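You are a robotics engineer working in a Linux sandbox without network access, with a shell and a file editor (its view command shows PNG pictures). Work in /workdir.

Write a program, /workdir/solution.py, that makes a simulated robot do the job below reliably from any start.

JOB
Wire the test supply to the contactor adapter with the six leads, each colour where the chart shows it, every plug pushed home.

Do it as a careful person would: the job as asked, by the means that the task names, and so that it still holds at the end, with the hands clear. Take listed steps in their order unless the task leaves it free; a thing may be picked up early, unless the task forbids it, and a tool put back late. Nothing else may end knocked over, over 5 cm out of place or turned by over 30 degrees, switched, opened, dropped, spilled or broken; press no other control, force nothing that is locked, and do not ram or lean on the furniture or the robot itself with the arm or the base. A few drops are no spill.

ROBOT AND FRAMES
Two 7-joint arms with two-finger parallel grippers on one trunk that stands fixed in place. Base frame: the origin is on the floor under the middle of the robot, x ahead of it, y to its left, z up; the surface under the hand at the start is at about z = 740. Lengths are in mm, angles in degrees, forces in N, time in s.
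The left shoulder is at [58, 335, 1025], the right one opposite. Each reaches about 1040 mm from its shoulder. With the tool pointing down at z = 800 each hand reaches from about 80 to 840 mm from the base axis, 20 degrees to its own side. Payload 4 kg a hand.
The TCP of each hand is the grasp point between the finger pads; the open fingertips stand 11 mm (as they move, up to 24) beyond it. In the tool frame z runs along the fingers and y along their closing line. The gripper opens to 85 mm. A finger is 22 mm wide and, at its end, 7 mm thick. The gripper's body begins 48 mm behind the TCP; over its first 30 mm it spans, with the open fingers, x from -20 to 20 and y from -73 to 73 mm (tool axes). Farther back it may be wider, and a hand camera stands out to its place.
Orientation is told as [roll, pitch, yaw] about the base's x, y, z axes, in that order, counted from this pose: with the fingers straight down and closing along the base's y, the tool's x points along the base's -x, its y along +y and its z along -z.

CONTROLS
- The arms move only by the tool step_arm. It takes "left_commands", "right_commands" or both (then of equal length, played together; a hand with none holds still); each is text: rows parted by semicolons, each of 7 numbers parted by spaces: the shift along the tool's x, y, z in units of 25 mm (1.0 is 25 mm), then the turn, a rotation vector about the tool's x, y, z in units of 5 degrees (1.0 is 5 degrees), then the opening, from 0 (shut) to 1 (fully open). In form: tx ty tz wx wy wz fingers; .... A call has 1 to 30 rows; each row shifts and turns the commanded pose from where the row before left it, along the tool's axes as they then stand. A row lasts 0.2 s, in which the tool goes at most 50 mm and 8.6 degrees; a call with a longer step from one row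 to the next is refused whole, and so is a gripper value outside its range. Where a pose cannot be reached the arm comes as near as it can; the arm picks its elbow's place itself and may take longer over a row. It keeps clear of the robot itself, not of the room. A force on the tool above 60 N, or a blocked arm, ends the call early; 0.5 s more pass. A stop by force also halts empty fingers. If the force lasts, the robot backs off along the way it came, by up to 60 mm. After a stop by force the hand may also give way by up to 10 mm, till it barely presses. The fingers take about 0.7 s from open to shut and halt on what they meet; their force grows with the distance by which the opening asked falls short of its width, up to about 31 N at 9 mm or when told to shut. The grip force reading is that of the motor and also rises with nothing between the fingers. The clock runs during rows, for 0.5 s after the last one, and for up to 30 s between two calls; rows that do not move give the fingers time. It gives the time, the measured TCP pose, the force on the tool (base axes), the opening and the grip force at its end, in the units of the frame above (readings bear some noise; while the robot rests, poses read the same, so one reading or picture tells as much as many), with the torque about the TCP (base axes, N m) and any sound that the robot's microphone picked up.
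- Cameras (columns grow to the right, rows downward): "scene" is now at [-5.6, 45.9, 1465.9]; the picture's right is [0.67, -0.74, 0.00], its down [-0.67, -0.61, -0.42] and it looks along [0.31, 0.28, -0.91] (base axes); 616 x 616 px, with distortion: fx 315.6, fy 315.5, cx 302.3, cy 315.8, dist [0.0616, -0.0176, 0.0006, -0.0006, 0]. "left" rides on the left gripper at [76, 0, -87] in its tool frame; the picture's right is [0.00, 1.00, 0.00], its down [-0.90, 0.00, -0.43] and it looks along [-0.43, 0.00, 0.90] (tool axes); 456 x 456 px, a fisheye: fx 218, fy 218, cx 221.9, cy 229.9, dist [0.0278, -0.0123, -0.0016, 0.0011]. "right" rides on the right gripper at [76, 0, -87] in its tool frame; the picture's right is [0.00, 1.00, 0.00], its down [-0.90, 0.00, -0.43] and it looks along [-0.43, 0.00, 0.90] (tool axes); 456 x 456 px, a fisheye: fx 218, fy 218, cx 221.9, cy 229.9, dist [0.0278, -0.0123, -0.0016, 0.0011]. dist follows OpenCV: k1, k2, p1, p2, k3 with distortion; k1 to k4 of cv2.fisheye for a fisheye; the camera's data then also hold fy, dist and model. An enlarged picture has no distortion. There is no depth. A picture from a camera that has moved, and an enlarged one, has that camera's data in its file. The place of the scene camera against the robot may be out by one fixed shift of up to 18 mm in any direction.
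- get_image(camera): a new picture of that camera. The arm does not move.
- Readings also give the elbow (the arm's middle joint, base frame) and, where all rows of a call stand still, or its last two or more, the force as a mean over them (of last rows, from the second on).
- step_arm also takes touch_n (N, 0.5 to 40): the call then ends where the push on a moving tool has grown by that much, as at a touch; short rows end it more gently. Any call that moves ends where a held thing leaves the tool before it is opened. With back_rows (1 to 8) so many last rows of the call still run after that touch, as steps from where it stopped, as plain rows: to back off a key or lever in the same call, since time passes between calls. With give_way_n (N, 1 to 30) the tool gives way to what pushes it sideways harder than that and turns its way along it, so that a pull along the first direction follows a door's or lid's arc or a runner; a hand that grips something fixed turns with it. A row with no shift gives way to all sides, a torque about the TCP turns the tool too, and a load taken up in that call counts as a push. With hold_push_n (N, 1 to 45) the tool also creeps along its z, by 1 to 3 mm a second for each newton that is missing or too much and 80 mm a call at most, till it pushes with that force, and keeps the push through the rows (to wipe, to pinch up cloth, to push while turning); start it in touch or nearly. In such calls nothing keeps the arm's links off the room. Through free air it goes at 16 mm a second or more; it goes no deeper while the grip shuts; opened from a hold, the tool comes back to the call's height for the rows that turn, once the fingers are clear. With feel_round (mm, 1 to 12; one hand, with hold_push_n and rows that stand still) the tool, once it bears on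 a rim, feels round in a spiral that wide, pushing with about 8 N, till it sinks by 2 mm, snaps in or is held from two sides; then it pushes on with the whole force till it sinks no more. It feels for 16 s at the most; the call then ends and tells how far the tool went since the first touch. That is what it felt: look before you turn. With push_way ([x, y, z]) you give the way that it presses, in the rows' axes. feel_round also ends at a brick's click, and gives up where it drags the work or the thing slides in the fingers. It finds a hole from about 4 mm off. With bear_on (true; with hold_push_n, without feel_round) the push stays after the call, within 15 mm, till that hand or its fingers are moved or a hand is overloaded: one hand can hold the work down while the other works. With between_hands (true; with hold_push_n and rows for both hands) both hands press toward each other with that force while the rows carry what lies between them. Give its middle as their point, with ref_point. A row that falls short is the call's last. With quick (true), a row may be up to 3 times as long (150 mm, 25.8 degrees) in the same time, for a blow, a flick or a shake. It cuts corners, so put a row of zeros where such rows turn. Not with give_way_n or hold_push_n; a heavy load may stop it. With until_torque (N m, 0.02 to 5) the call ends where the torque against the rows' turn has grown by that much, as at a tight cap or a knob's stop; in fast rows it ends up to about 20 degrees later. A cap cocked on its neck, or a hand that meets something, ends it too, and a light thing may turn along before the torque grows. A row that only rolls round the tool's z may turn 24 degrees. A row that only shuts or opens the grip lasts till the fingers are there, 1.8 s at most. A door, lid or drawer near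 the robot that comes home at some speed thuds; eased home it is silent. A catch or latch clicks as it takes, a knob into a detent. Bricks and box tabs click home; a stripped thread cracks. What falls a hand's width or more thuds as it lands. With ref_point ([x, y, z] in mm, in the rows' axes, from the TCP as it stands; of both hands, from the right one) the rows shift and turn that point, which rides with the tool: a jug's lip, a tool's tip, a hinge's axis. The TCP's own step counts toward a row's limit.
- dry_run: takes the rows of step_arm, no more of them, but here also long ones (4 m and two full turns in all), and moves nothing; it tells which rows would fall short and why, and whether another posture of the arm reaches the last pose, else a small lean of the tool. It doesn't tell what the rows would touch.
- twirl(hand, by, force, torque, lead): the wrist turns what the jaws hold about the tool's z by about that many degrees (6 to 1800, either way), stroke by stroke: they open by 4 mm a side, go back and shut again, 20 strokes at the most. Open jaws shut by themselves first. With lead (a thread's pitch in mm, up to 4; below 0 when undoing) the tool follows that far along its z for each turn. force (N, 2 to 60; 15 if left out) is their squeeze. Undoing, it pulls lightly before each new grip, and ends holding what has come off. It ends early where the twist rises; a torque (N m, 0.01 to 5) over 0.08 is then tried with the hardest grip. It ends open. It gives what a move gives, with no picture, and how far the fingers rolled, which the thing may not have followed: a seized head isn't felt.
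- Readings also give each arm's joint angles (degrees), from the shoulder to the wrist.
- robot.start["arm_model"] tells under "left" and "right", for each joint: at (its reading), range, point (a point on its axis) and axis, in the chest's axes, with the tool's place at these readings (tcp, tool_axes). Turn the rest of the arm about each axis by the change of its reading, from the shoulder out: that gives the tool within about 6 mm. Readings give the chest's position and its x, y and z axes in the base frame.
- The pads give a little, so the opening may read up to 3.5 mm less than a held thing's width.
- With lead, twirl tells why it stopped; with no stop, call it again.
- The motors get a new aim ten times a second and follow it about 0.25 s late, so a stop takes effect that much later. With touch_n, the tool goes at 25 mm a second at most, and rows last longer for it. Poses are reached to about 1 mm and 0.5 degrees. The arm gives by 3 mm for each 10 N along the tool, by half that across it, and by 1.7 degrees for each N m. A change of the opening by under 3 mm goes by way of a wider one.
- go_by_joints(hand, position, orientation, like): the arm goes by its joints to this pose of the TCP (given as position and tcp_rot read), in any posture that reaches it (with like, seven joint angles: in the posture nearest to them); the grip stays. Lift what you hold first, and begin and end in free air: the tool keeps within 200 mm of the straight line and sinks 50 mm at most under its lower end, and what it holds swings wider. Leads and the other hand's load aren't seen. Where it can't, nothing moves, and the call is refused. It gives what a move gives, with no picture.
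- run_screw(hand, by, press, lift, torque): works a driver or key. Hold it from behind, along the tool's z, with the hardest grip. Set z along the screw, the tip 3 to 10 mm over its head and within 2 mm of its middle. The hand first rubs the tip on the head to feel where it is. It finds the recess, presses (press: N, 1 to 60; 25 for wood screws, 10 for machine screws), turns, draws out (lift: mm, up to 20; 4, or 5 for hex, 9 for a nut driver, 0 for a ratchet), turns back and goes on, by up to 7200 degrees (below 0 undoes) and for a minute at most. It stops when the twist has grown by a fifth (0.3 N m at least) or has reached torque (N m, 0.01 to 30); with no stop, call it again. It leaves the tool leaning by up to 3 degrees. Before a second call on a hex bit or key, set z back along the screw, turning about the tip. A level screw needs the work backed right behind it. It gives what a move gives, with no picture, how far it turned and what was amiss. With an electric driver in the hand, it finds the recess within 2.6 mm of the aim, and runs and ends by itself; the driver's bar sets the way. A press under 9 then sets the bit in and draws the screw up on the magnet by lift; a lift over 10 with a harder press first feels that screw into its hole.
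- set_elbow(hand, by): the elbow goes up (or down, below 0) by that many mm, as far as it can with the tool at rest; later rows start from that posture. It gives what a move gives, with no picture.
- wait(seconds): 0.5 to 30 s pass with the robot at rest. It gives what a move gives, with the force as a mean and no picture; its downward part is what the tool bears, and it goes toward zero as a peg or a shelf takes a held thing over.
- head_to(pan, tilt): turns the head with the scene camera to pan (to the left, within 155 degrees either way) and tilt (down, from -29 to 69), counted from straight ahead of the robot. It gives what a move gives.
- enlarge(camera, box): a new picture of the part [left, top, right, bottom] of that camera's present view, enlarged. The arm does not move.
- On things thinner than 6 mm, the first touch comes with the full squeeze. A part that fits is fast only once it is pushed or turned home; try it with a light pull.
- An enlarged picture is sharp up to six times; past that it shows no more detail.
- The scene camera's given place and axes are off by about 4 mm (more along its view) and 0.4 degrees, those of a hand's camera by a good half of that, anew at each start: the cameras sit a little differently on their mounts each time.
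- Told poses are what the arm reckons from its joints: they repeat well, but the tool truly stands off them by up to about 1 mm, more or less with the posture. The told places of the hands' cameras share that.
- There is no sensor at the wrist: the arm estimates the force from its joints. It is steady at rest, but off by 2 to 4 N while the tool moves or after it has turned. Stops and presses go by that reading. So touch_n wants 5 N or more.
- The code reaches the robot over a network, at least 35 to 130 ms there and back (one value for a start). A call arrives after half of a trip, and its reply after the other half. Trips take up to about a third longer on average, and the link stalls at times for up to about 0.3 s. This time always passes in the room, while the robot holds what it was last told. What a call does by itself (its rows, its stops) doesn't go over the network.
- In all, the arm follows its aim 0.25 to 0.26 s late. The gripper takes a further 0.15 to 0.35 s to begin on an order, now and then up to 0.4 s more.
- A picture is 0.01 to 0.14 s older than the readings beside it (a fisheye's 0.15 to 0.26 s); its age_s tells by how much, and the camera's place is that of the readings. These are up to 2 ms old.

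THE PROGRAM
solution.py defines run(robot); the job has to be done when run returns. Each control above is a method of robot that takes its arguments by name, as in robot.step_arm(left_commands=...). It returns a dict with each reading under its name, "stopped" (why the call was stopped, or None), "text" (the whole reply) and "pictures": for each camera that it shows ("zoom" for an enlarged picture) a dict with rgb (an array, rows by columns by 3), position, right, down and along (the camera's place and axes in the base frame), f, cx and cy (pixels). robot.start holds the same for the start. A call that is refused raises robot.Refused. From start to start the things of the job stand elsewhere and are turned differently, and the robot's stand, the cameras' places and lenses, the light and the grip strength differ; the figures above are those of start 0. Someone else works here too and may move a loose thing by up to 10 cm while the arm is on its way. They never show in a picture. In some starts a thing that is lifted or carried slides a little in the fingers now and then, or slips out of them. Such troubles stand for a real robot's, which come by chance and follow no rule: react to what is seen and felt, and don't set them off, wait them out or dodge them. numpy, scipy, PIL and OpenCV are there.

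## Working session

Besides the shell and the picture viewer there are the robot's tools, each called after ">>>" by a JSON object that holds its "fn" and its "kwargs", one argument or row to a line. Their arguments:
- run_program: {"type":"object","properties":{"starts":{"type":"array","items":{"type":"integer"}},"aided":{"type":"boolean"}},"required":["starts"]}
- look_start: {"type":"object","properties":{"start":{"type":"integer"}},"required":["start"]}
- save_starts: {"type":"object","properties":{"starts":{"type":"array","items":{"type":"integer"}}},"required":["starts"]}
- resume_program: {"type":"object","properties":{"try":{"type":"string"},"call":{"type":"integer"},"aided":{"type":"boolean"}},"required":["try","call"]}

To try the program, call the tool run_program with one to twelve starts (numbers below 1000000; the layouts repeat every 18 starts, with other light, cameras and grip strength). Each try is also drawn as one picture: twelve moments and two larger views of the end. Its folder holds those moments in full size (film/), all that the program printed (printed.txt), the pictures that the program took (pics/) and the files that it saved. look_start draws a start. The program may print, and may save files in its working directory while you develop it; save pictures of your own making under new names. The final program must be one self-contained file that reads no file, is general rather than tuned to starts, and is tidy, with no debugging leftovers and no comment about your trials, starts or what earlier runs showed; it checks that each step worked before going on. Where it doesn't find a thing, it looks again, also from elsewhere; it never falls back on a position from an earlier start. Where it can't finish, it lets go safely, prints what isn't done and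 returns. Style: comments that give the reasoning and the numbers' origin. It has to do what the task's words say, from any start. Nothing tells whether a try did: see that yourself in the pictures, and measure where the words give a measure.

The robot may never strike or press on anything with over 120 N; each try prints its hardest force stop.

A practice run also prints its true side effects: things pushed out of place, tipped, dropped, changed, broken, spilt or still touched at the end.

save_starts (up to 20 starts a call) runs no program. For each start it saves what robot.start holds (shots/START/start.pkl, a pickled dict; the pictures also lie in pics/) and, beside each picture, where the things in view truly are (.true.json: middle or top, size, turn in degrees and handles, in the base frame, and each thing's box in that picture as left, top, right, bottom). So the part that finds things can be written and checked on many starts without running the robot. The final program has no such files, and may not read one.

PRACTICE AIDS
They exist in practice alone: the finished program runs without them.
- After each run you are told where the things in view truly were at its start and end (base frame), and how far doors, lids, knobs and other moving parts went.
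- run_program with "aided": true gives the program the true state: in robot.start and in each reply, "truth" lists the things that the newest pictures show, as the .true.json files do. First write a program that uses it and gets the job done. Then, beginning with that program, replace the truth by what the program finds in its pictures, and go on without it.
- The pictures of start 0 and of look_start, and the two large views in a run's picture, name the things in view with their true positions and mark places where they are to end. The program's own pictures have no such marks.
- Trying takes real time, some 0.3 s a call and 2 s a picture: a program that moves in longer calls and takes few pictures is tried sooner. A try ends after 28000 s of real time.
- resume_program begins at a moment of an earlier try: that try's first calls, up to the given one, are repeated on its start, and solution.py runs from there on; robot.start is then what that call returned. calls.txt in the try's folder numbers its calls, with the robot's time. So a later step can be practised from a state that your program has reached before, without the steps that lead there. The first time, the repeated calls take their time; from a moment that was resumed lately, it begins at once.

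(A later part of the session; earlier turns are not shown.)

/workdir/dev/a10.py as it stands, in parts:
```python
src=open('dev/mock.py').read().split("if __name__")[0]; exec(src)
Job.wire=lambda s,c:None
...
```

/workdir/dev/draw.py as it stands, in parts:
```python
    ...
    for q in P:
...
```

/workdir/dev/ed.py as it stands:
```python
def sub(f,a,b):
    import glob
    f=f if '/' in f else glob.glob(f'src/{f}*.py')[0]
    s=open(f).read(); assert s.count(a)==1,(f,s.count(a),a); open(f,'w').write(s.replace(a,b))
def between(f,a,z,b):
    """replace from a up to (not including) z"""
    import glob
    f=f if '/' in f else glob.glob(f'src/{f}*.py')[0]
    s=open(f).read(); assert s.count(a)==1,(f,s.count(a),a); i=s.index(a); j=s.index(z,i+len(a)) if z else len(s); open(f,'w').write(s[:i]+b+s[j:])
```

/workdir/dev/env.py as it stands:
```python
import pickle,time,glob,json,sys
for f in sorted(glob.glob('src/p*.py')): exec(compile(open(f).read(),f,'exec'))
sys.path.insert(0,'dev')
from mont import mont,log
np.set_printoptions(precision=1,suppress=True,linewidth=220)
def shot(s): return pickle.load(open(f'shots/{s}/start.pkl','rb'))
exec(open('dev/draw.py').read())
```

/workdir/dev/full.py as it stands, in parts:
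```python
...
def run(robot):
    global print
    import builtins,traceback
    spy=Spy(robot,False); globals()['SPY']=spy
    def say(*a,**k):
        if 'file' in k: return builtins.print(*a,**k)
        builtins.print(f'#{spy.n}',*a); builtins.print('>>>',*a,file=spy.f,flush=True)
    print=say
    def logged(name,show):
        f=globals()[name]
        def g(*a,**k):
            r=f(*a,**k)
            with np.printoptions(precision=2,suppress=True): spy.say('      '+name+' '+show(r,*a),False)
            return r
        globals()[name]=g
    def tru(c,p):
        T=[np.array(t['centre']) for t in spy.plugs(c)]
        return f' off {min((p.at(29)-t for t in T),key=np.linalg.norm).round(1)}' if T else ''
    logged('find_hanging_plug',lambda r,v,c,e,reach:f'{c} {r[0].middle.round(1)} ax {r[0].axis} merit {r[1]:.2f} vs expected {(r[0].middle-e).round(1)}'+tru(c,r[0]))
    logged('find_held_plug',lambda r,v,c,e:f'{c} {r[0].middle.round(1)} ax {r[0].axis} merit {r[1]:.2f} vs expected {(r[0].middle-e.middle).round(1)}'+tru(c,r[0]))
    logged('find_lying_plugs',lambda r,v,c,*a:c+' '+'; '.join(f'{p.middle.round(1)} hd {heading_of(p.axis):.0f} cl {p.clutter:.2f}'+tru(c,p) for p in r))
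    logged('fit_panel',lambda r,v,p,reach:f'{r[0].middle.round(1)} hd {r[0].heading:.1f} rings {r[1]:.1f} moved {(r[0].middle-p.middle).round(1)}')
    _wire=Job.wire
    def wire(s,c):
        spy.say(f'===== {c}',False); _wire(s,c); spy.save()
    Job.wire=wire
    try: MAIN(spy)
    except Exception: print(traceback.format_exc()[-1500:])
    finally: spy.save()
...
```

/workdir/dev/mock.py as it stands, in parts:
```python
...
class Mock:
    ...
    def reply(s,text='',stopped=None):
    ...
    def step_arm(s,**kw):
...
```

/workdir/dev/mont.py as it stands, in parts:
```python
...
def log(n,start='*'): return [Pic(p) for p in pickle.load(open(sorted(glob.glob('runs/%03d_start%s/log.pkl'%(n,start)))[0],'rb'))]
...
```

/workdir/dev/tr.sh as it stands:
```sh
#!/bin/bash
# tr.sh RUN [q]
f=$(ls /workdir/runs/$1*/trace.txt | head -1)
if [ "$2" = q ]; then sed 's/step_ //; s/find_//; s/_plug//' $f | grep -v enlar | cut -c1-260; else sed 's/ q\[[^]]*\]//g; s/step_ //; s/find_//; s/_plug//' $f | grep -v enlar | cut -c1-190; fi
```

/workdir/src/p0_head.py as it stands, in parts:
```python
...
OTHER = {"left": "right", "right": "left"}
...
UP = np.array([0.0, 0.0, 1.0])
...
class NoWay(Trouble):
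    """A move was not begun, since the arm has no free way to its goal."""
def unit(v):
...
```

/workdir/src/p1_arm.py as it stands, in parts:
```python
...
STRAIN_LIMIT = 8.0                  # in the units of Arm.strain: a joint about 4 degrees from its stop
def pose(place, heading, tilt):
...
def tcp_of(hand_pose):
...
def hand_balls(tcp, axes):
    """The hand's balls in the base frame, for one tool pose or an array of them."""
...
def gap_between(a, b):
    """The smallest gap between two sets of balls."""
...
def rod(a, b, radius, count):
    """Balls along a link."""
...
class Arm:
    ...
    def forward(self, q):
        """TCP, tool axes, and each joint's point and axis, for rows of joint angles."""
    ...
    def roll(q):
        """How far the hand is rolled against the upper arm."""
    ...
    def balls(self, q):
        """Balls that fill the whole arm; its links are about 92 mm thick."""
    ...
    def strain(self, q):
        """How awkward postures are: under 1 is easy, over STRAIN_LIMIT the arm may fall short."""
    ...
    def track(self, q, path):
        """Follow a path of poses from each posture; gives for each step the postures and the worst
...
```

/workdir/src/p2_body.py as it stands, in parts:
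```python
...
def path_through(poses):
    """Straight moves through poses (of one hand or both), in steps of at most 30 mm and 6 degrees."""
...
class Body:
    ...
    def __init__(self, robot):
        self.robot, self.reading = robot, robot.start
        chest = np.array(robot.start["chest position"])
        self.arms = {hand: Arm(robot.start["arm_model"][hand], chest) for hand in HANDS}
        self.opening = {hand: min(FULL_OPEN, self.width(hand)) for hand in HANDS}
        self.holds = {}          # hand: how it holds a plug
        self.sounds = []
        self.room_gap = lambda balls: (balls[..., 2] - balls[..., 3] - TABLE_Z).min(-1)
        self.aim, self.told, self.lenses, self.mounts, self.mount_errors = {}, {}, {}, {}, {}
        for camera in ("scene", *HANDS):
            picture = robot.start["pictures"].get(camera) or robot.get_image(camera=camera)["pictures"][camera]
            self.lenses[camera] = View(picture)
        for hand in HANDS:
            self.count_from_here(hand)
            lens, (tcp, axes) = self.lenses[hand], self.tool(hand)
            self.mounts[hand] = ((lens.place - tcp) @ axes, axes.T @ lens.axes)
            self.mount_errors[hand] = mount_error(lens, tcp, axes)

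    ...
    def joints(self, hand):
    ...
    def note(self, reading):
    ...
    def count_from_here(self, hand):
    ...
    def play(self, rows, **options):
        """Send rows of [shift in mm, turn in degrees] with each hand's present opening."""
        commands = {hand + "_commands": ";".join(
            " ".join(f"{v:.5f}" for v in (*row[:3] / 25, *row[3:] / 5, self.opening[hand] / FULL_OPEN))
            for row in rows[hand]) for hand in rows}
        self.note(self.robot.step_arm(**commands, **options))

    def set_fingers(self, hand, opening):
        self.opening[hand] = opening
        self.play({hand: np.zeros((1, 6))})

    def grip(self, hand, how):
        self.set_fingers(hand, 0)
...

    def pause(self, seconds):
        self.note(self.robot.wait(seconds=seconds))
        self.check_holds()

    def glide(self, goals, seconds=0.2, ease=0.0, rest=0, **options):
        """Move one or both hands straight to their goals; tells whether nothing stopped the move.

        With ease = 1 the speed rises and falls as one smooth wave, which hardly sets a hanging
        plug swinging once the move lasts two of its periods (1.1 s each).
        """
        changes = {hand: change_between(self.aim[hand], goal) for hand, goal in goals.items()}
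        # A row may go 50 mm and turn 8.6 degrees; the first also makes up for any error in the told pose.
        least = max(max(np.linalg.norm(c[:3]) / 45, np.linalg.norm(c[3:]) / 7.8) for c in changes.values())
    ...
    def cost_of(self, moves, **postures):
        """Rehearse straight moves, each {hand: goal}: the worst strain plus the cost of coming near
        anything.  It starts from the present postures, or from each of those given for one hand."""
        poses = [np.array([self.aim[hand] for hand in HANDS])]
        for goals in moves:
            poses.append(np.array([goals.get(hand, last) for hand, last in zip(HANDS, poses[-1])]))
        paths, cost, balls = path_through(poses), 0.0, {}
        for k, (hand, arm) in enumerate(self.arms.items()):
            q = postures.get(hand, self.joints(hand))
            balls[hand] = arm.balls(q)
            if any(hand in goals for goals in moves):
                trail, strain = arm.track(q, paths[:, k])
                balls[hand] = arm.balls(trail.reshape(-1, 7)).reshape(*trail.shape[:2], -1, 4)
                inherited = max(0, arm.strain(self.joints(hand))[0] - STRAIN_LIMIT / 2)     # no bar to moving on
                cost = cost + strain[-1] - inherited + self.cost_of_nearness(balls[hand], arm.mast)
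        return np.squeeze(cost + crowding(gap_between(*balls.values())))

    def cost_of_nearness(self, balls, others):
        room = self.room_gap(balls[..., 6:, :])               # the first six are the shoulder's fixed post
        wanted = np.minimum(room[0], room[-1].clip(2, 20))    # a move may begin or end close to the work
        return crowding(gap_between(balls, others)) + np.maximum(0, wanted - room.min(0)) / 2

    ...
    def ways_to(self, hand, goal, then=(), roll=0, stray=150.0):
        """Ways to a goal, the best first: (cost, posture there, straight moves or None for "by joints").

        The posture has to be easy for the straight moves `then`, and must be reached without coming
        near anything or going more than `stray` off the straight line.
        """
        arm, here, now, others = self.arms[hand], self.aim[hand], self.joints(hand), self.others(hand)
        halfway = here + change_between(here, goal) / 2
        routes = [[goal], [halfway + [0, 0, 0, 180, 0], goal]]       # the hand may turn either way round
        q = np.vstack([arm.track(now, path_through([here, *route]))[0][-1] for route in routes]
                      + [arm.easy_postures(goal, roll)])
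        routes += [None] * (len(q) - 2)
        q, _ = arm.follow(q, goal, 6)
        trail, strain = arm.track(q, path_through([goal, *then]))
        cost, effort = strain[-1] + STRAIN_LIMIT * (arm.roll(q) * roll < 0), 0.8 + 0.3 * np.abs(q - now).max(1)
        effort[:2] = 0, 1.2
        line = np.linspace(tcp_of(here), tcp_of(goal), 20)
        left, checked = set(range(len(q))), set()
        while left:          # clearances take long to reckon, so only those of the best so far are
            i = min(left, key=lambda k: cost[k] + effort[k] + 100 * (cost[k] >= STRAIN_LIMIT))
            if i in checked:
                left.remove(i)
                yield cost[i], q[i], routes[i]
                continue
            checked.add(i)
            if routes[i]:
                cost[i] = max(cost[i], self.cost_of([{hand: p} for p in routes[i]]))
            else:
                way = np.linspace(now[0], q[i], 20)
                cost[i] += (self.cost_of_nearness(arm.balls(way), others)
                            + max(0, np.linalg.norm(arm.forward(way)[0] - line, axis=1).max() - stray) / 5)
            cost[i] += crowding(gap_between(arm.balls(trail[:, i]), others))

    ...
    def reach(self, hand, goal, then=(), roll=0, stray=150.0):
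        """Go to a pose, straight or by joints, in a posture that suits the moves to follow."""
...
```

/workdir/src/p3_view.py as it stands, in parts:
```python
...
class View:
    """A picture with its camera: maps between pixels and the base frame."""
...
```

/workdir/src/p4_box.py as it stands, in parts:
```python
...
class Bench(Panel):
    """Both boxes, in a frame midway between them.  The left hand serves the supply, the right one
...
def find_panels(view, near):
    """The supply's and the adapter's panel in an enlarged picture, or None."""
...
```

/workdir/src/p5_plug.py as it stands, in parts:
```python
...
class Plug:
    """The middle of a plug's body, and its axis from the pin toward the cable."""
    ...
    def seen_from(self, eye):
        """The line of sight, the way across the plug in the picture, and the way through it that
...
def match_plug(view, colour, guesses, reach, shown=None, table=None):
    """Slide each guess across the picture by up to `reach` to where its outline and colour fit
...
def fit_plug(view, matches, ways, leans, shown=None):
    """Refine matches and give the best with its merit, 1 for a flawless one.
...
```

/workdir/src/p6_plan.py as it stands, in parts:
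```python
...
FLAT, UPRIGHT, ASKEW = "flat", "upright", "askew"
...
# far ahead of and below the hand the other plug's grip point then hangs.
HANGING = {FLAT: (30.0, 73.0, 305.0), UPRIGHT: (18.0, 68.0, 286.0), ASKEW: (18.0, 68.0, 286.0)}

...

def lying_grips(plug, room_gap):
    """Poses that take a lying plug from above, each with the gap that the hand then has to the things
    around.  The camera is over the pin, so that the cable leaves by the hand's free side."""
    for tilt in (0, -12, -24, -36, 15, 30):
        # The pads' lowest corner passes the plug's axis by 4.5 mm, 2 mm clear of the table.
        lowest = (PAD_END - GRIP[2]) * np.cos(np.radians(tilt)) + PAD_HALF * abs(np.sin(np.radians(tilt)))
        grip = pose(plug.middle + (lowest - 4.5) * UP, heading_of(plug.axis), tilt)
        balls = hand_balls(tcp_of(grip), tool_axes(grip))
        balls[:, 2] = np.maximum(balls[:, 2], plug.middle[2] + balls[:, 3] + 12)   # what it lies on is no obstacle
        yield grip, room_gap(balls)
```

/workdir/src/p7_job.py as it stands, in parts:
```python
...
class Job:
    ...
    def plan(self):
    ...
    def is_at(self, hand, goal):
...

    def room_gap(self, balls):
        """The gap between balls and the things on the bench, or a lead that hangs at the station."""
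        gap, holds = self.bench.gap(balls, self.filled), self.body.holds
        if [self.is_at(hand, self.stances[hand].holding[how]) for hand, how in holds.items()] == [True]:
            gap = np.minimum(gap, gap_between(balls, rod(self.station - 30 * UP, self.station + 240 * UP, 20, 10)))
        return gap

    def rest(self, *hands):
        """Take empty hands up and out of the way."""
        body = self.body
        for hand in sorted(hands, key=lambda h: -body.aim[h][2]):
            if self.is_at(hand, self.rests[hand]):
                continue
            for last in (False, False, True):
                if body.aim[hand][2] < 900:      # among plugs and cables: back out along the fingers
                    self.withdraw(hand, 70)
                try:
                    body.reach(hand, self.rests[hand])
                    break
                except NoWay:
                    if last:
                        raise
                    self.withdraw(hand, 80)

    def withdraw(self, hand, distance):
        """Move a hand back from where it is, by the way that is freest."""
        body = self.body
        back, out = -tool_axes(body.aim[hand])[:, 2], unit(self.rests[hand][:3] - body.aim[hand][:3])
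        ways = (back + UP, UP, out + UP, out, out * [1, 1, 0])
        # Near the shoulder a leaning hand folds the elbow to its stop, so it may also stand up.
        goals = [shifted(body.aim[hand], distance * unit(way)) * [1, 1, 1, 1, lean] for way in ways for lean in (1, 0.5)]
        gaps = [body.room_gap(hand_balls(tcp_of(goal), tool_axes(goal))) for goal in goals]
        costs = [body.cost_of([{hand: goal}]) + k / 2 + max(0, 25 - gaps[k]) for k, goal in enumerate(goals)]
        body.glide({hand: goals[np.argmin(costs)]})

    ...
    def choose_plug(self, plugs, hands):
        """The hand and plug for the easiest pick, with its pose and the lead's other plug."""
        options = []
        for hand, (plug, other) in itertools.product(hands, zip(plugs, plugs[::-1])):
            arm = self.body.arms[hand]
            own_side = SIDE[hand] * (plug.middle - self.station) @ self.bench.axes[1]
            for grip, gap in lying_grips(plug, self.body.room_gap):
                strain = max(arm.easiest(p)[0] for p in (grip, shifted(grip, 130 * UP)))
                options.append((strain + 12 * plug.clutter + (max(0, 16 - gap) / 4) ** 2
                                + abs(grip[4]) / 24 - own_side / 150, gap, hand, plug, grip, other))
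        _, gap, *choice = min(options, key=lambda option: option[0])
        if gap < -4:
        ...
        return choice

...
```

View /workdir/tmp/a.png

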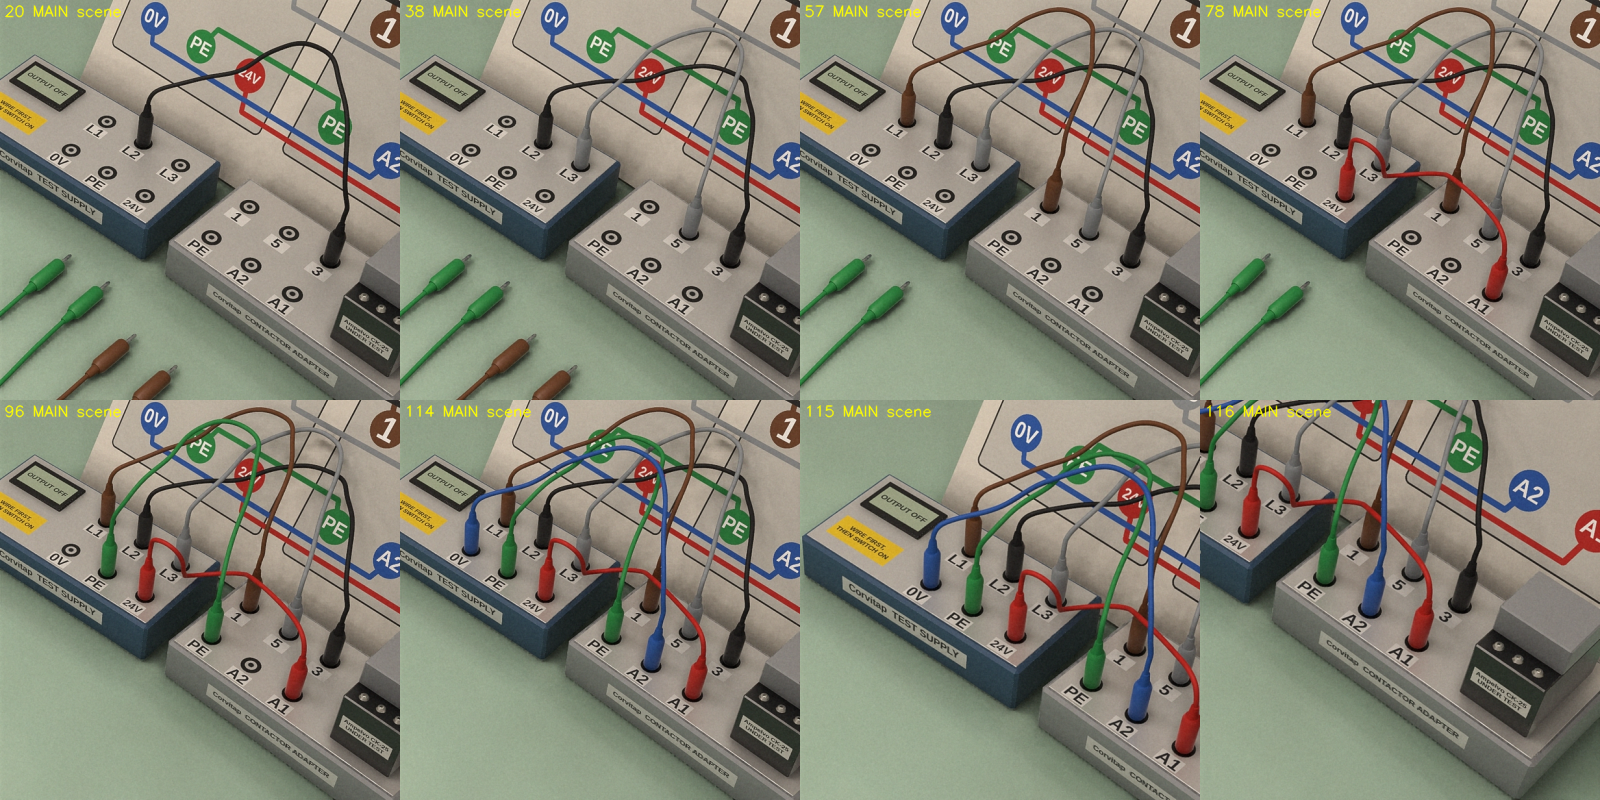

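```bash
cd /workdir && mkdir -p keep && cp -r src keep/src_022 && dev/tr.sh 022 q | grep -v '^>>>  ' | sed -n '/^#97/,/^#103/p' | cut -c1-250; grep REFUSED runs/022_start2/printed.txt | cut -c1-100 | sort | uniq -c; cat > dev/a15.py <<'E'
__name__='x'
exec(open('dev/mock.py').read())
m=Mock(2); j=Job(m); m.job=j
L=log(19); P=find_panels(View(L[0]),np.array([700,-120,785.])); j.bench=Bench(P); j.wiring={'left':['brown','black','grey','blue','green','red'],'right':['brown','grey','black','green','blue','red']}; j.plan()
b=j.body
def put(h,q):
    m.q[h]=np.radians([q]); t,a=m.arms[h].forward(m.q[h])[:2]; m.cmd[h]=(t[0],a[0]); b.note(m.reply()); b.count_from_here(h)
put('left',[10,57,-4,46,-5,68,48]); put('right',[-52,8,-14,73,2,99,-1])
g=pose([721,152,1031.5],-73,30); arm=b.arms['left']
tr,st=arm.track(b.joints('left'),path_through([b.aim['left'],g])); print(np.degrees(tr[::4,0]).round(),st[::4,0],b.room_gap(arm.balls(tr[::4,0])[:,6:]),b.cost_of([{'left':g}]))
E
python3 dev/a15.py
```

```text
     13 #215    REFUSED go_by_joints ['by_joints', 'reach'] {'hand': 'left', 'position': [719.0, 159.0, 1044
      3 #217    REFUSED go_by_joints ['by_joints', 'reach'] {'hand': 'left', 'position': [594.0, 24.0, 1220.
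      2 #80    REFUSED go_by_joints ['by_joints', 'reach'] {'hand': 'left', 'position': [656.0, 128.0, 1044.
[[  10.   58.   -4.   44.   -5.   70.   48.]
 [  15.   59.    3.   36.   -5.   79.   23.]
 [  16.   69.    8.   11.   -8.  100.   -2.]
 [  16.   73.  170.    2. -173.  112.  -27.]
 [  14.   70.  120.    2. -128.  114.  -48.]
 [  10.   69.  122.    2. -139.  115.  -71.]
 [   7.   68.  122.    2. -146.  113.  -94.]
 [  22.   67.  102.   41. -115.  117.  -93.]] [  0.    0.5   7.9 528.7 528.7 528.7 528.7 528.7] [111.  130.  146.7 168.1 189.8 209.7 226.9 226.9] 528.7427244155006
```

```bash
cd /workdir && dev/tr.sh 022 q | grep -v '^>>>  ' | sed -n '/^#9[0-9] /,/^#106 /p' | head -30| cut -c1-250; grep -E "find_(hanging|held)" runs/022_start2/trace.txt | sed 's/ *find_//; s/_plug//; s/\[[^]]*\] ax/ax/; s/vs expected/e/; s/  */ /g' 
```

```text
#91 [539|161.2] set_fingers<grip | r [608.8,-41.8,857.1] [-40,-23] F[-0.1,0.5,-2.6] w12.4 q[26,50,-32,90,79,61,59]
      held grey [618.4 -45.3 836.8] ax [-0.05  0.01  1.  ] merit 0.48 vs expected [ 1.3 -0.1 -0.6] off [-1.5  0.7  0.8]
#93 [548|163.2] carry<take_anew | l [647.0,55.4,1004.9] [-22,-73] F[1.4,-0.7,1.3] w12.4 q[30,41,28,62,-40,74,-107] | r [515.2,-79.3,1006.2] [-22,-23] F[-0.6,-0.8,-2.2] w12.4 q[9,31,-50,88,47,71,88]
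#94 [555|165.3] carry<take_anew | l [611.3,-30.6,853.8] [-40,-73] F[2.0,0.1,0.6] w12.4 q[25,46,10,90,-70,41,-72] | r [550.4,-25.4,1142.0] [-18,-23] F[-1.6,-0.9,-4.4] w12.4 q[21,37,-48,48,45,99,104]
#95 [560|166.7] set_fingers<let_go | l [611.3,-30.6,853.7] [-40,-73] F[2.2,0.1,0.0] w36.4 q[25,46,10,90,-70,41,-72]
      hanging grey [ 602.  -111.8  869.9] ax [0.03 0.03 1.  ] merit 0.25 vs expected [-15.9 -59.2  35.9] off [  0.9 -88.9  33.9]
      hanging grey [ 604.7 -141.4  889.5] ax [0.1  0.03 0.99] merit 0.35 vs expected [-13.1 -88.8  55.5] off [   0.5 -106.5   52.6]
#98 [573|169.8] withdraw<rest | l [584.9,18.2,897.0] [-40,-73] F[0.8,-1.2,0.8] w36.4 q[22,38,11,97,-67,44,-71]
#99 [588|174.5] reach<rest | l [419.3,330.2,1183.7] [0,179] F[1.6,-2.5,1.6] w36.4 q[10,6,13,74,-2,99,3]
>>> grey lead: the right arm has no free way to its goal
#100 [591|175.9] set_fingers<catch_free | l [419.5,329.9,1183.5] [0,179] F[1.3,-1.5,1.3] w55.2 q[10,7,13,74,-2,99,3]
#101 [607|180.7] reach<travel | l [590.9,37.0,882.8] [-40,-73] F[1.0,0.7,0.2] w55.2 q[19,40,11,98,-69,45,-67]
#102 [610|181.9] catch_free<wire | l [604.6,-10.2,863.9] [-40,-73] F[1.5,-1.6,0.2] w55.2 q[23,44,10,93,-70,42,-70]
      hanging grey [603.1 -31.9 835.5] ax [-0.15 -0.05  0.99] merit 0.40 vs expected [-14.8  20.7   1.5] off [ 1.4 -1.8 -0.5]
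#104 [615|183.8] catch<catch_free | l [598.8,-23.2,854.1] [-40,-73] F[1.7,0.8,1.3] w55.2 q[24,45,9,93,-72,40,-69]
      hanging grey [603.  -31.1 836. ] ax [-0.15 -0.05  0.99] merit 0.48 vs expected [1.3 1.2 0.6] off [ 1.3 -1.   0. ]
#106 [620|185.7] set_fingers<grip | l [598.9,-23.1,854.6] [-40,-73] F[2.6,0.6,1.1] w13.7 q[24,45,9,93,-72,40,-69]
hanging black ax [0.03 0.01 1. ] merit 0.69 e [-7.6 -7.3 1.6]
hanging black ax [0.03 0.01 1. ] merit 0.61 e [0.2 1. 0.5]
held black ax [-0.01 0.03 1. ] merit 0.55 e [0.2 2.6 0.1]
hanging black ax [0.1 0.11 0.99] merit 0.55 e [-29.8 22.3 5.4]
hanging black ax [0.04 0.13 0.99] merit 0.65 e [ 7. 2.2 -1.4]
hanging black ax [0.04 0.14 0.99] merit 0.64 e [ 3.3 0.1 -0.5]
hanging black ax [0.04 0.14 0.99] merit 0.63 e [ 2.2 -0.4 -0.3]
held black ax [-0.03 0.02 1. ] merit 0.55 e [ 1.6 -0.6 -0.4]
held black ax [-0.01 0.04 1. ] merit 0.54 e [-0.1 -1.6 0. ]
held black ax [0. 0.01 1. ] merit 0.60 e [ 0.2 0.3 -0.3]
held black ax [-0.02 0.02 1. ] merit 0.49 e [ 0. -0.2 0. ]
held black ax [ 0.01 -0.02 1. ] merit 0.58 e [ 0.4 -0.6 0. ]
hanging grey ax [-0.06 -0.03 1. ] merit 0.48 e [0.5 7.6 3.3] off [-1.5 1. 1.3]
hanging grey ax [-0.05 -0.02 1. ] merit 0.51 e [ 1. 0.4 -0.3] off [-1. 1.2 0.9]
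held grey ax [-0.05 0.01 1. ] merit 0.48 e [ 1.3 -0.1 -0.6] off [-1.5 0.7 0.8]
hanging grey ax [0.03 0.03 1. ] merit 0.25 e [-15.9 -59.2 35.9] off [ 0.9 -88.9 33.9]
hanging grey ax [0.1 0.03 0.99] merit 0.35 e [-13.1 -88.8 55.5] off [ 0.5 -106.5 52.6]
hanging grey ax [-0.15 -0.05 0.99] merit 0.40 e [-14.8 20.7 1.5] off [ 1.4 -1.8 -0.5]
hanging grey ax [-0.15 -0.05 0.99] merit 0.48 e [1.3 1.2 0.6] off [ 1.3 -1. 0. ]
held grey ax [-0. 0.01 1. ] merit 0.47 e [ 0.9 0.5 -0.6] off [ 1.5 -0.3 -0.7]
held grey ax [-0.04 0.03 1. ] merit 0.46 e [-0.2 -0.8 -0.4] off [-0.9 0.6 0.3]
held grey ax [-0. 0. 1.] merit 0.52 e [ 1.3 -1.4 -0.8] off [ 0.3 -0.5 0. ]
held grey ax [-0.02 0.01 1. ] merit 0.48 e [-0. -0.1 -0.2] off [ 0.9 -0.7 -0.8]
held grey ax [-0.02 0.01 1. ] merit 0.60 e [-0.1 -0.1 0.4] off [ 1. -0.6 -1.1]
hanging brown ax [0.03 0.01 1. ] merit 0.69 e [-5.7 -5.7 0.3] off [ 2.1 -3.3 -1.7]
hanging brown ax [0.02 0.02 1. ] merit 0.66 e [-0.5 1.1 0.1] off [ 1.9 -2.2 -1.6]
held brown ax [-0.02 0.03 1. ] merit 0.63 e [0.4 2.9 0.8] off [ 1.7 -0.3 -1.1]
hanging brown ax [0.03 0.18 0.98] merit 0.67 e [-17.1 15.1 2.8] off [-1.2 -1.8 0.8]
hanging brown ax [0.02 0.14 0.99] merit 0.66 e [-6.3 11. -0.7] off [-1.4 0.8 0.9]
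hanging brown ax [0.03 0.14 0.99] merit 0.65 e [-2.7 4.3 -0.5] off [-0.8 0.2 0.8]
hanging brown ax [0.03 0.15 0.99] merit 0.66 e [-1.8 2.2 -0.3] off [-0.7 0. 0.8]
hanging brown ax [0.03 0.15 0.99] merit 0.66 e [-1.8 1.2 -0.1] off [-1.1 -0.1 0.9]
held brown ax [-0.05 0.01 1. ] merit 0.66 e [-3. 0.8 -1.1] off [-1.6 -0.2 1.1]
held brown ax [-0.04 0.03 1. ] merit 0.56 e [ 0.5 -0.6 0.3] off [-1. 0.8 0.5]
held brown ax [ 0.02 -0.02 1. ] merit 0.60 e [ 0.6 -0.5 -0.3] off [-0.4 0.3 1.1]
held brown ax [-0.03 0.02 1. ] merit 0.54 e [-0. -0.6 0.5] off [ 1.4 -1.1 -0.9]
held brown ax [-0. -0.01 1. ] merit 0.62 e [ 0.2 -0. -0.1] off [ 1.6 -0.9 -1.2]
hanging red ax [ 0.02 -0.04 1. ] merit 0.77 e [-6. 2.2 9.6] off [ 0.8 -0.4 0.6]
hanging red ax [-0.02 -0.02 1. ] merit 0.72 e [-1.2 0.5 -0.1] off [-0.1 -0.2 0.5]
held red ax [-0.03 0. 1. ] merit 0.63 e [-1.4 0.9 -0.4] off [-0.9 0.5 0.5]
hanging red ax [-0.12 -0.13 0.98] merit 0.64 e [-16.2 30.4 -0.3] off [-1. 7.1 -1.3]
hanging red ax [-0.13 -0.09 0.99] merit 0.65 e [ 1.9 -8.8 -0.5] off [ 1.8 -2. -0.9]
hanging red ax [-0.13 -0.09 0.99] merit 0.64 e [ 1.3 -3.7 -0.3] off [ 1.5 -1.7 -1. ]
hanging red ax [-0.13 -0.09 0.99] merit 0.63 e [ 1.4 -2.4 -0.3] off [ 1.7 -1.9 -1.2]
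held red ax [ 0.01 -0.04 1. ] merit 0.65 e [ 1.7 -1.8 -0.9] off [ 2. -1.3 -0.5]
held red ax [-0.01 0.01 1. ] merit 0.65 e [-0.6 -0.3 -0. ] off [-1.2 -0.1 0.3]
held red ax [ 0.04 -0.05 1. ] merit 0.58 e [ 0.8 -0.7 -0.1] off [0.3 0.1 0.8]
held red ax [ 0.02 -0.03 1. ] merit 0.59 e [-0.2 -0.5 -0.1] off [ 0.9 -0.5 -1.2]
held red ax [ 0.05 -0.09 1. ] merit 0.63 e [ 0.6 -0.2 -0.1] off [ 1.4 -1. -0.7]
held red ax [ 0.01 -0.02 1. ] merit 0.65 e [-0.1 -0.2 0.1] off [ 1.5 -1.5 -0.6]
hanging green ax [-0.04 -0.03 1. ] merit 0.66 e [ 0.4 3.6 12.1] off [-0.6 0.1 1.1]
hanging green ax [-0.05 -0.02 1. ] merit 0.72 e [-0.2 0.8 -0.8] off [-1.2 0.6 0.4]
held green ax [-0.05 0. 1. ] merit 0.57 e [-0.5 0.4 -1. ] off [-1.2 0.1 0.5]
hanging green ax [-0.04 -0.18 0.98] merit 0.65 e [-12.9 26.5 7.7] off [-1.9 8.2 -1.2]
hanging green ax [-0.05 -0.15 0.99] merit 0.65 e [-4.6 -4.6 -2. ] off [ 2.1 -1.1 -0.4]
hanging green ax [-0.05 -0.15 0.99] merit 0.69 e [-2.1 -1.7 -0.9] off [ 2. -1.3 -0.4]
hanging green ax [-0.05 -0.15 0.99] merit 0.69 e [-1.6 -0.9 -0.6] off [ 1.7 -1.4 -0.4]
held green ax [ 0.04 -0.13 0.99] merit 0.64 e [ 0.7 1.2 -1.4] off [ 1. -1.3 -1.1]
held green ax [-0.05 0.02 1. ] merit 0.57 e [-0.4 0.1 0.3] off [-1.9 0.4 1.2]
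held green ax [ 0.05 -0.04 1. ] merit 0.59 e [ 1.4 -1. -0.4] off [-0.2 -0.1 0.9]
held green ax [ 0.07 -0.11 0.99] merit 0.64 e [ 0.3 -0.1 0.2] off [ 1.8 -0.5 -1.2]
held green ax [-0. 0. 1.] merit 0.64 e [ 0. -0.2 0. ] off [ 1.6 -0.8 -0.3]
hanging blue ax [0.02 0.02 1. ] merit 0.77 e [-5.9 -7.1 1.6] off [ 1.9 -2.7 -1.4]
hanging blue ax [0.02 0.03 1. ] merit 0.69 e [-0. 0.8 1. ] off [ 2.1 -1.8 -0.4]
held blue ax [-0.01 0.03 1. ] merit 0.63 e [0.8 1.3 1.2] off [ 1.2 -1. -0.5]
hanging blue ax [0.04 0.15 0.99] merit 0.64 e [-26.4 20.2 4.5] off [-3.5 0.3 0.5]
hanging blue ax [0.03 0.15 0.99] merit 0.65 e [ 3.6 4. -0.5] off [-1.6 1.6 0.9]
hanging blue ax [0.03 0.14 0.99] merit 0.63 e [ 2.1 1.9 -0.6] off [-0.2 0.2 0.6]
hanging blue ax [0.02 0.15 0.99] merit 0.63 e [0.9 1.2 0.1] off [-0.6 0.6 1. ]
held blue ax [-0.05 0.02 1. ] merit 0.61 e [ 0.6 -0.2 -0.9] off [-1.3 0.2 1.1]
held blue ax [-0.04 0.04 1. ] merit 0.57 e [-0.3 -0.1 0.2] off [-1.5 0.2 0.4]
held blue ax [-0.03 0.02 1. ] merit 0.68 e [ 0.8 -0.7 0.1] off [-0.7 0.5 0.5]
held blue ax [-0.02 0.03 1. ] merit 0.57 e [-0.3 -0.1 0.1] off [ 1. -0.3 -1.2]
held blue ax [ 0.02 -0.03 1. ] merit 0.61 e [ 0.5 -0.6 0. ] off [ 2.1 -1. -1.2]
```

```bash
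cd /workdir && python3 - <<'E'
exec(open('dev/ed.py').read())
# routes
sub('p2','''        routes = [[goal], [halfway + [0, 0, 0, 180, 0], goal]]       # the hand may turn either way round
''','''        # The hand may turn either way round, and may stand up meanwhile, which asks least of the arm's reach.
        routes = [[goal]] + [[pose(halfway[:3], halfway[3] + more, tilt), goal]
                             for more, tilt in ((0, 0), (180, 0), (180, halfway[4]))]
''')
sub('p2','''        routes += [None] * (len(q) - 2)
''','''        routes += [None] * (len(q) - len(routes))
''')
sub('p2','''        cost, effort = strain[-1] + STRAIN_LIMIT * (arm.roll(q) * roll < 0), 0.8 + 0.3 * np.abs(q - now).max(1)
        effort[:2] = 0, 1.2
''','''        cost = strain[-1] + STRAIN_LIMIT * (arm.roll(q) * roll < 0)
        effort = (3 if hand in self.holds else 1) + 0.3 * np.abs(q - now).max(1)
        effort[:4] = 0, 0.3, 1.2, 1.2
''')
sub('p2','''self.room_gap = lambda balls: (balls''','''self.room_gap = lambda hand, balls: (balls''')
sub('p2','self.cost_of_nearness(balls[hand], arm.mast)','self.cost_of_nearness(hand, balls[hand], arm.mast)')
sub('p2','self.cost_of_nearness(arm.balls(way), others)','self.cost_of_nearness(hand, arm.balls(way), others)')
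sub('p2','''    def cost_of_nearness(self, balls, others):
        room = self.room_gap(balls[..., 6:, :])               #''','''    def cost_of_nearness(self, hand, balls, others):
        room = self.room_gap(hand, balls[..., 6:, :])         #''')
sub('p2','''        self.note(self.robot.step_arm(**commands, **options))
''','''        try:
            self.note(self.robot.step_arm(**commands, **options))
        except self.robot.Refused as refusal:
            for hand in rows:
                self.count_from_here(hand)
            raise NoWay(f"a move was refused: {refusal}") from None
''')
between('p2','    def pause(','    def glide(','')
between('p7','    def room_gap(','    def rest(','''    def room_gap(self, hand, balls):
        """The gap between an arm's balls and the things on the bench, or a lead that hangs from the other."""
        gap, other = self.bench.gap(balls, self.filled), OTHER[hand]
        if other in self.body.holds and self.is_at(other, self.stances[other].holding[self.body.holds[other]]):
            gap = np.minimum(gap, gap_between(balls, rod(self.station - 30 * UP, self.station + 240 * UP, 20, 10)))
        return gap

''')
sub('p7','if other in self.body.holds and self.is_at','if list(self.body.holds) == [other] and self.is_at')
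sub('p7','body.room_gap(hand_balls(tcp_of(goal)','body.room_gap(hand, hand_balls(tcp_of(goal)')
sub('p7','lying_grips(plug, self.body.room_gap)','lying_grips(plug, self.bench, self.filled)')
sub('p6','def lying_grips(plug, room_gap):','def lying_grips(plug, bench, filled):')
sub('p6','yield grip, room_gap(balls)','yield grip, bench.gap(balls, filled)')
sub('p6','UPRIGHT: (18.0, 68.0, 286.0), ASKEW: (18.0, 68.0, 286.0)','UPRIGHT: (18.0, 42.0, 286.0), ASKEW: (18.0, 42.0, 286.0)')
E
cat > dev/a16.py <<'E'
exec(open('dev/env.py').read())
L=log(22); print([(i,p['tag']) for i,p in enumerate(L[:4])])
for i in (0,1):
    P=find_panels(View(L[i]),np.array([700,-120,785.]))
    if P: break
W=[['brown','black','grey','blue','green','red'],['brown','grey','black','green','blue','red']]
for i,ks in ((115,[0]),(116,[1]),(114,[0,1]),(38,[0,1])):
    v=View(L[i])
    for k in ks:
        out=[]
        for c,s in zip(W[k],P[k].sockets):
            e=Plug(s+17*UP,UP); m=match_plug(v,c,[e],9)
            _,across,_=e.seen_from(v.place)
            pl,me=fit_plug(v,m,np.array([across,UP]),0.02*np.array([across]))
            A=np.column_stack([across,UP,unit(pl.middle-v.place)]); d=np.linalg.solve(A,pl.middle-e.middle)
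            out.append(f'{c} {m[0][0]:.2f}/{me:.2f} {d[:2]}')
        print(i,*out)
E
python3 dev/a16.py
```

```text
[(0, 'survey'), (1, 'survey'), (2, 'find_lead'), (3, 'find_lead')]
115 brown 0.33/0.41 [-0.1 -0.1] black 0.42/0.52 [-0.4 -0.1] grey 0.32/0.36 [-0.7 -0.2] blue 0.55/0.63 [0.1 0. ] green 0.51/0.50 [-0.3  0.3] red 0.47/0.58 [-0.2 -0.8]
116 brown 0.32/0.39 [-0.1 -0.3] grey 0.31/0.38 [-0.4 -0.3] black 0.41/0.53 [-0.6 -0.1] green 0.49/0.58 [ 0.3 -0.7] blue 0.53/0.64 [ 0.1 -0.8] red 0.46/0.59 [-0.3 -0.7]
114 brown 0.34/0.44 [-0.2  0.2] black 0.41/0.51 [-0.3  0.1] grey 0.30/0.39 [-0.6 -0.1] blue 0.56/0.65 [ 0.2 -0.1] green 0.52/0.58 [-0.3  0.4] red 0.46/0.59 [-0.2 -0.5]
114 brown 0.30/0.38 [-0.1  0. ] grey 0.30/0.35 [-0.3 -0.2] black 0.39/0.51 [-0.5 -0.1] green 0.49/0.59 [ 0.3 -0.5] blue 0.54/0.63 [ 0.1 -0.7] red 0.47/0.59 [-0.2 -0.5]
38 brown 0.09/0.07 [ 1.7 -2.6] black 0.40/0.51 [-0.6  0. ] grey 0.36/0.45 [-1.  -0.2] blue 0.03/0.03 [ 0.9 -3.5] green 0.03/0.05 [  1.8 -12.2] red 0.04/0.04 [ 1.4 -6.1]
38 brown 0.09/0.06 [ 1.6 -6.1] grey 0.39/0.46 [-0.1 -0.4] black 0.38/0.52 [-0.6 -0.2] green 0.06/0.07 [ 0.4 12.6] blue 0.03/0.06 [  1.7 -15.3] red 0.04/0.05 [ 0.8 -4.4]
```

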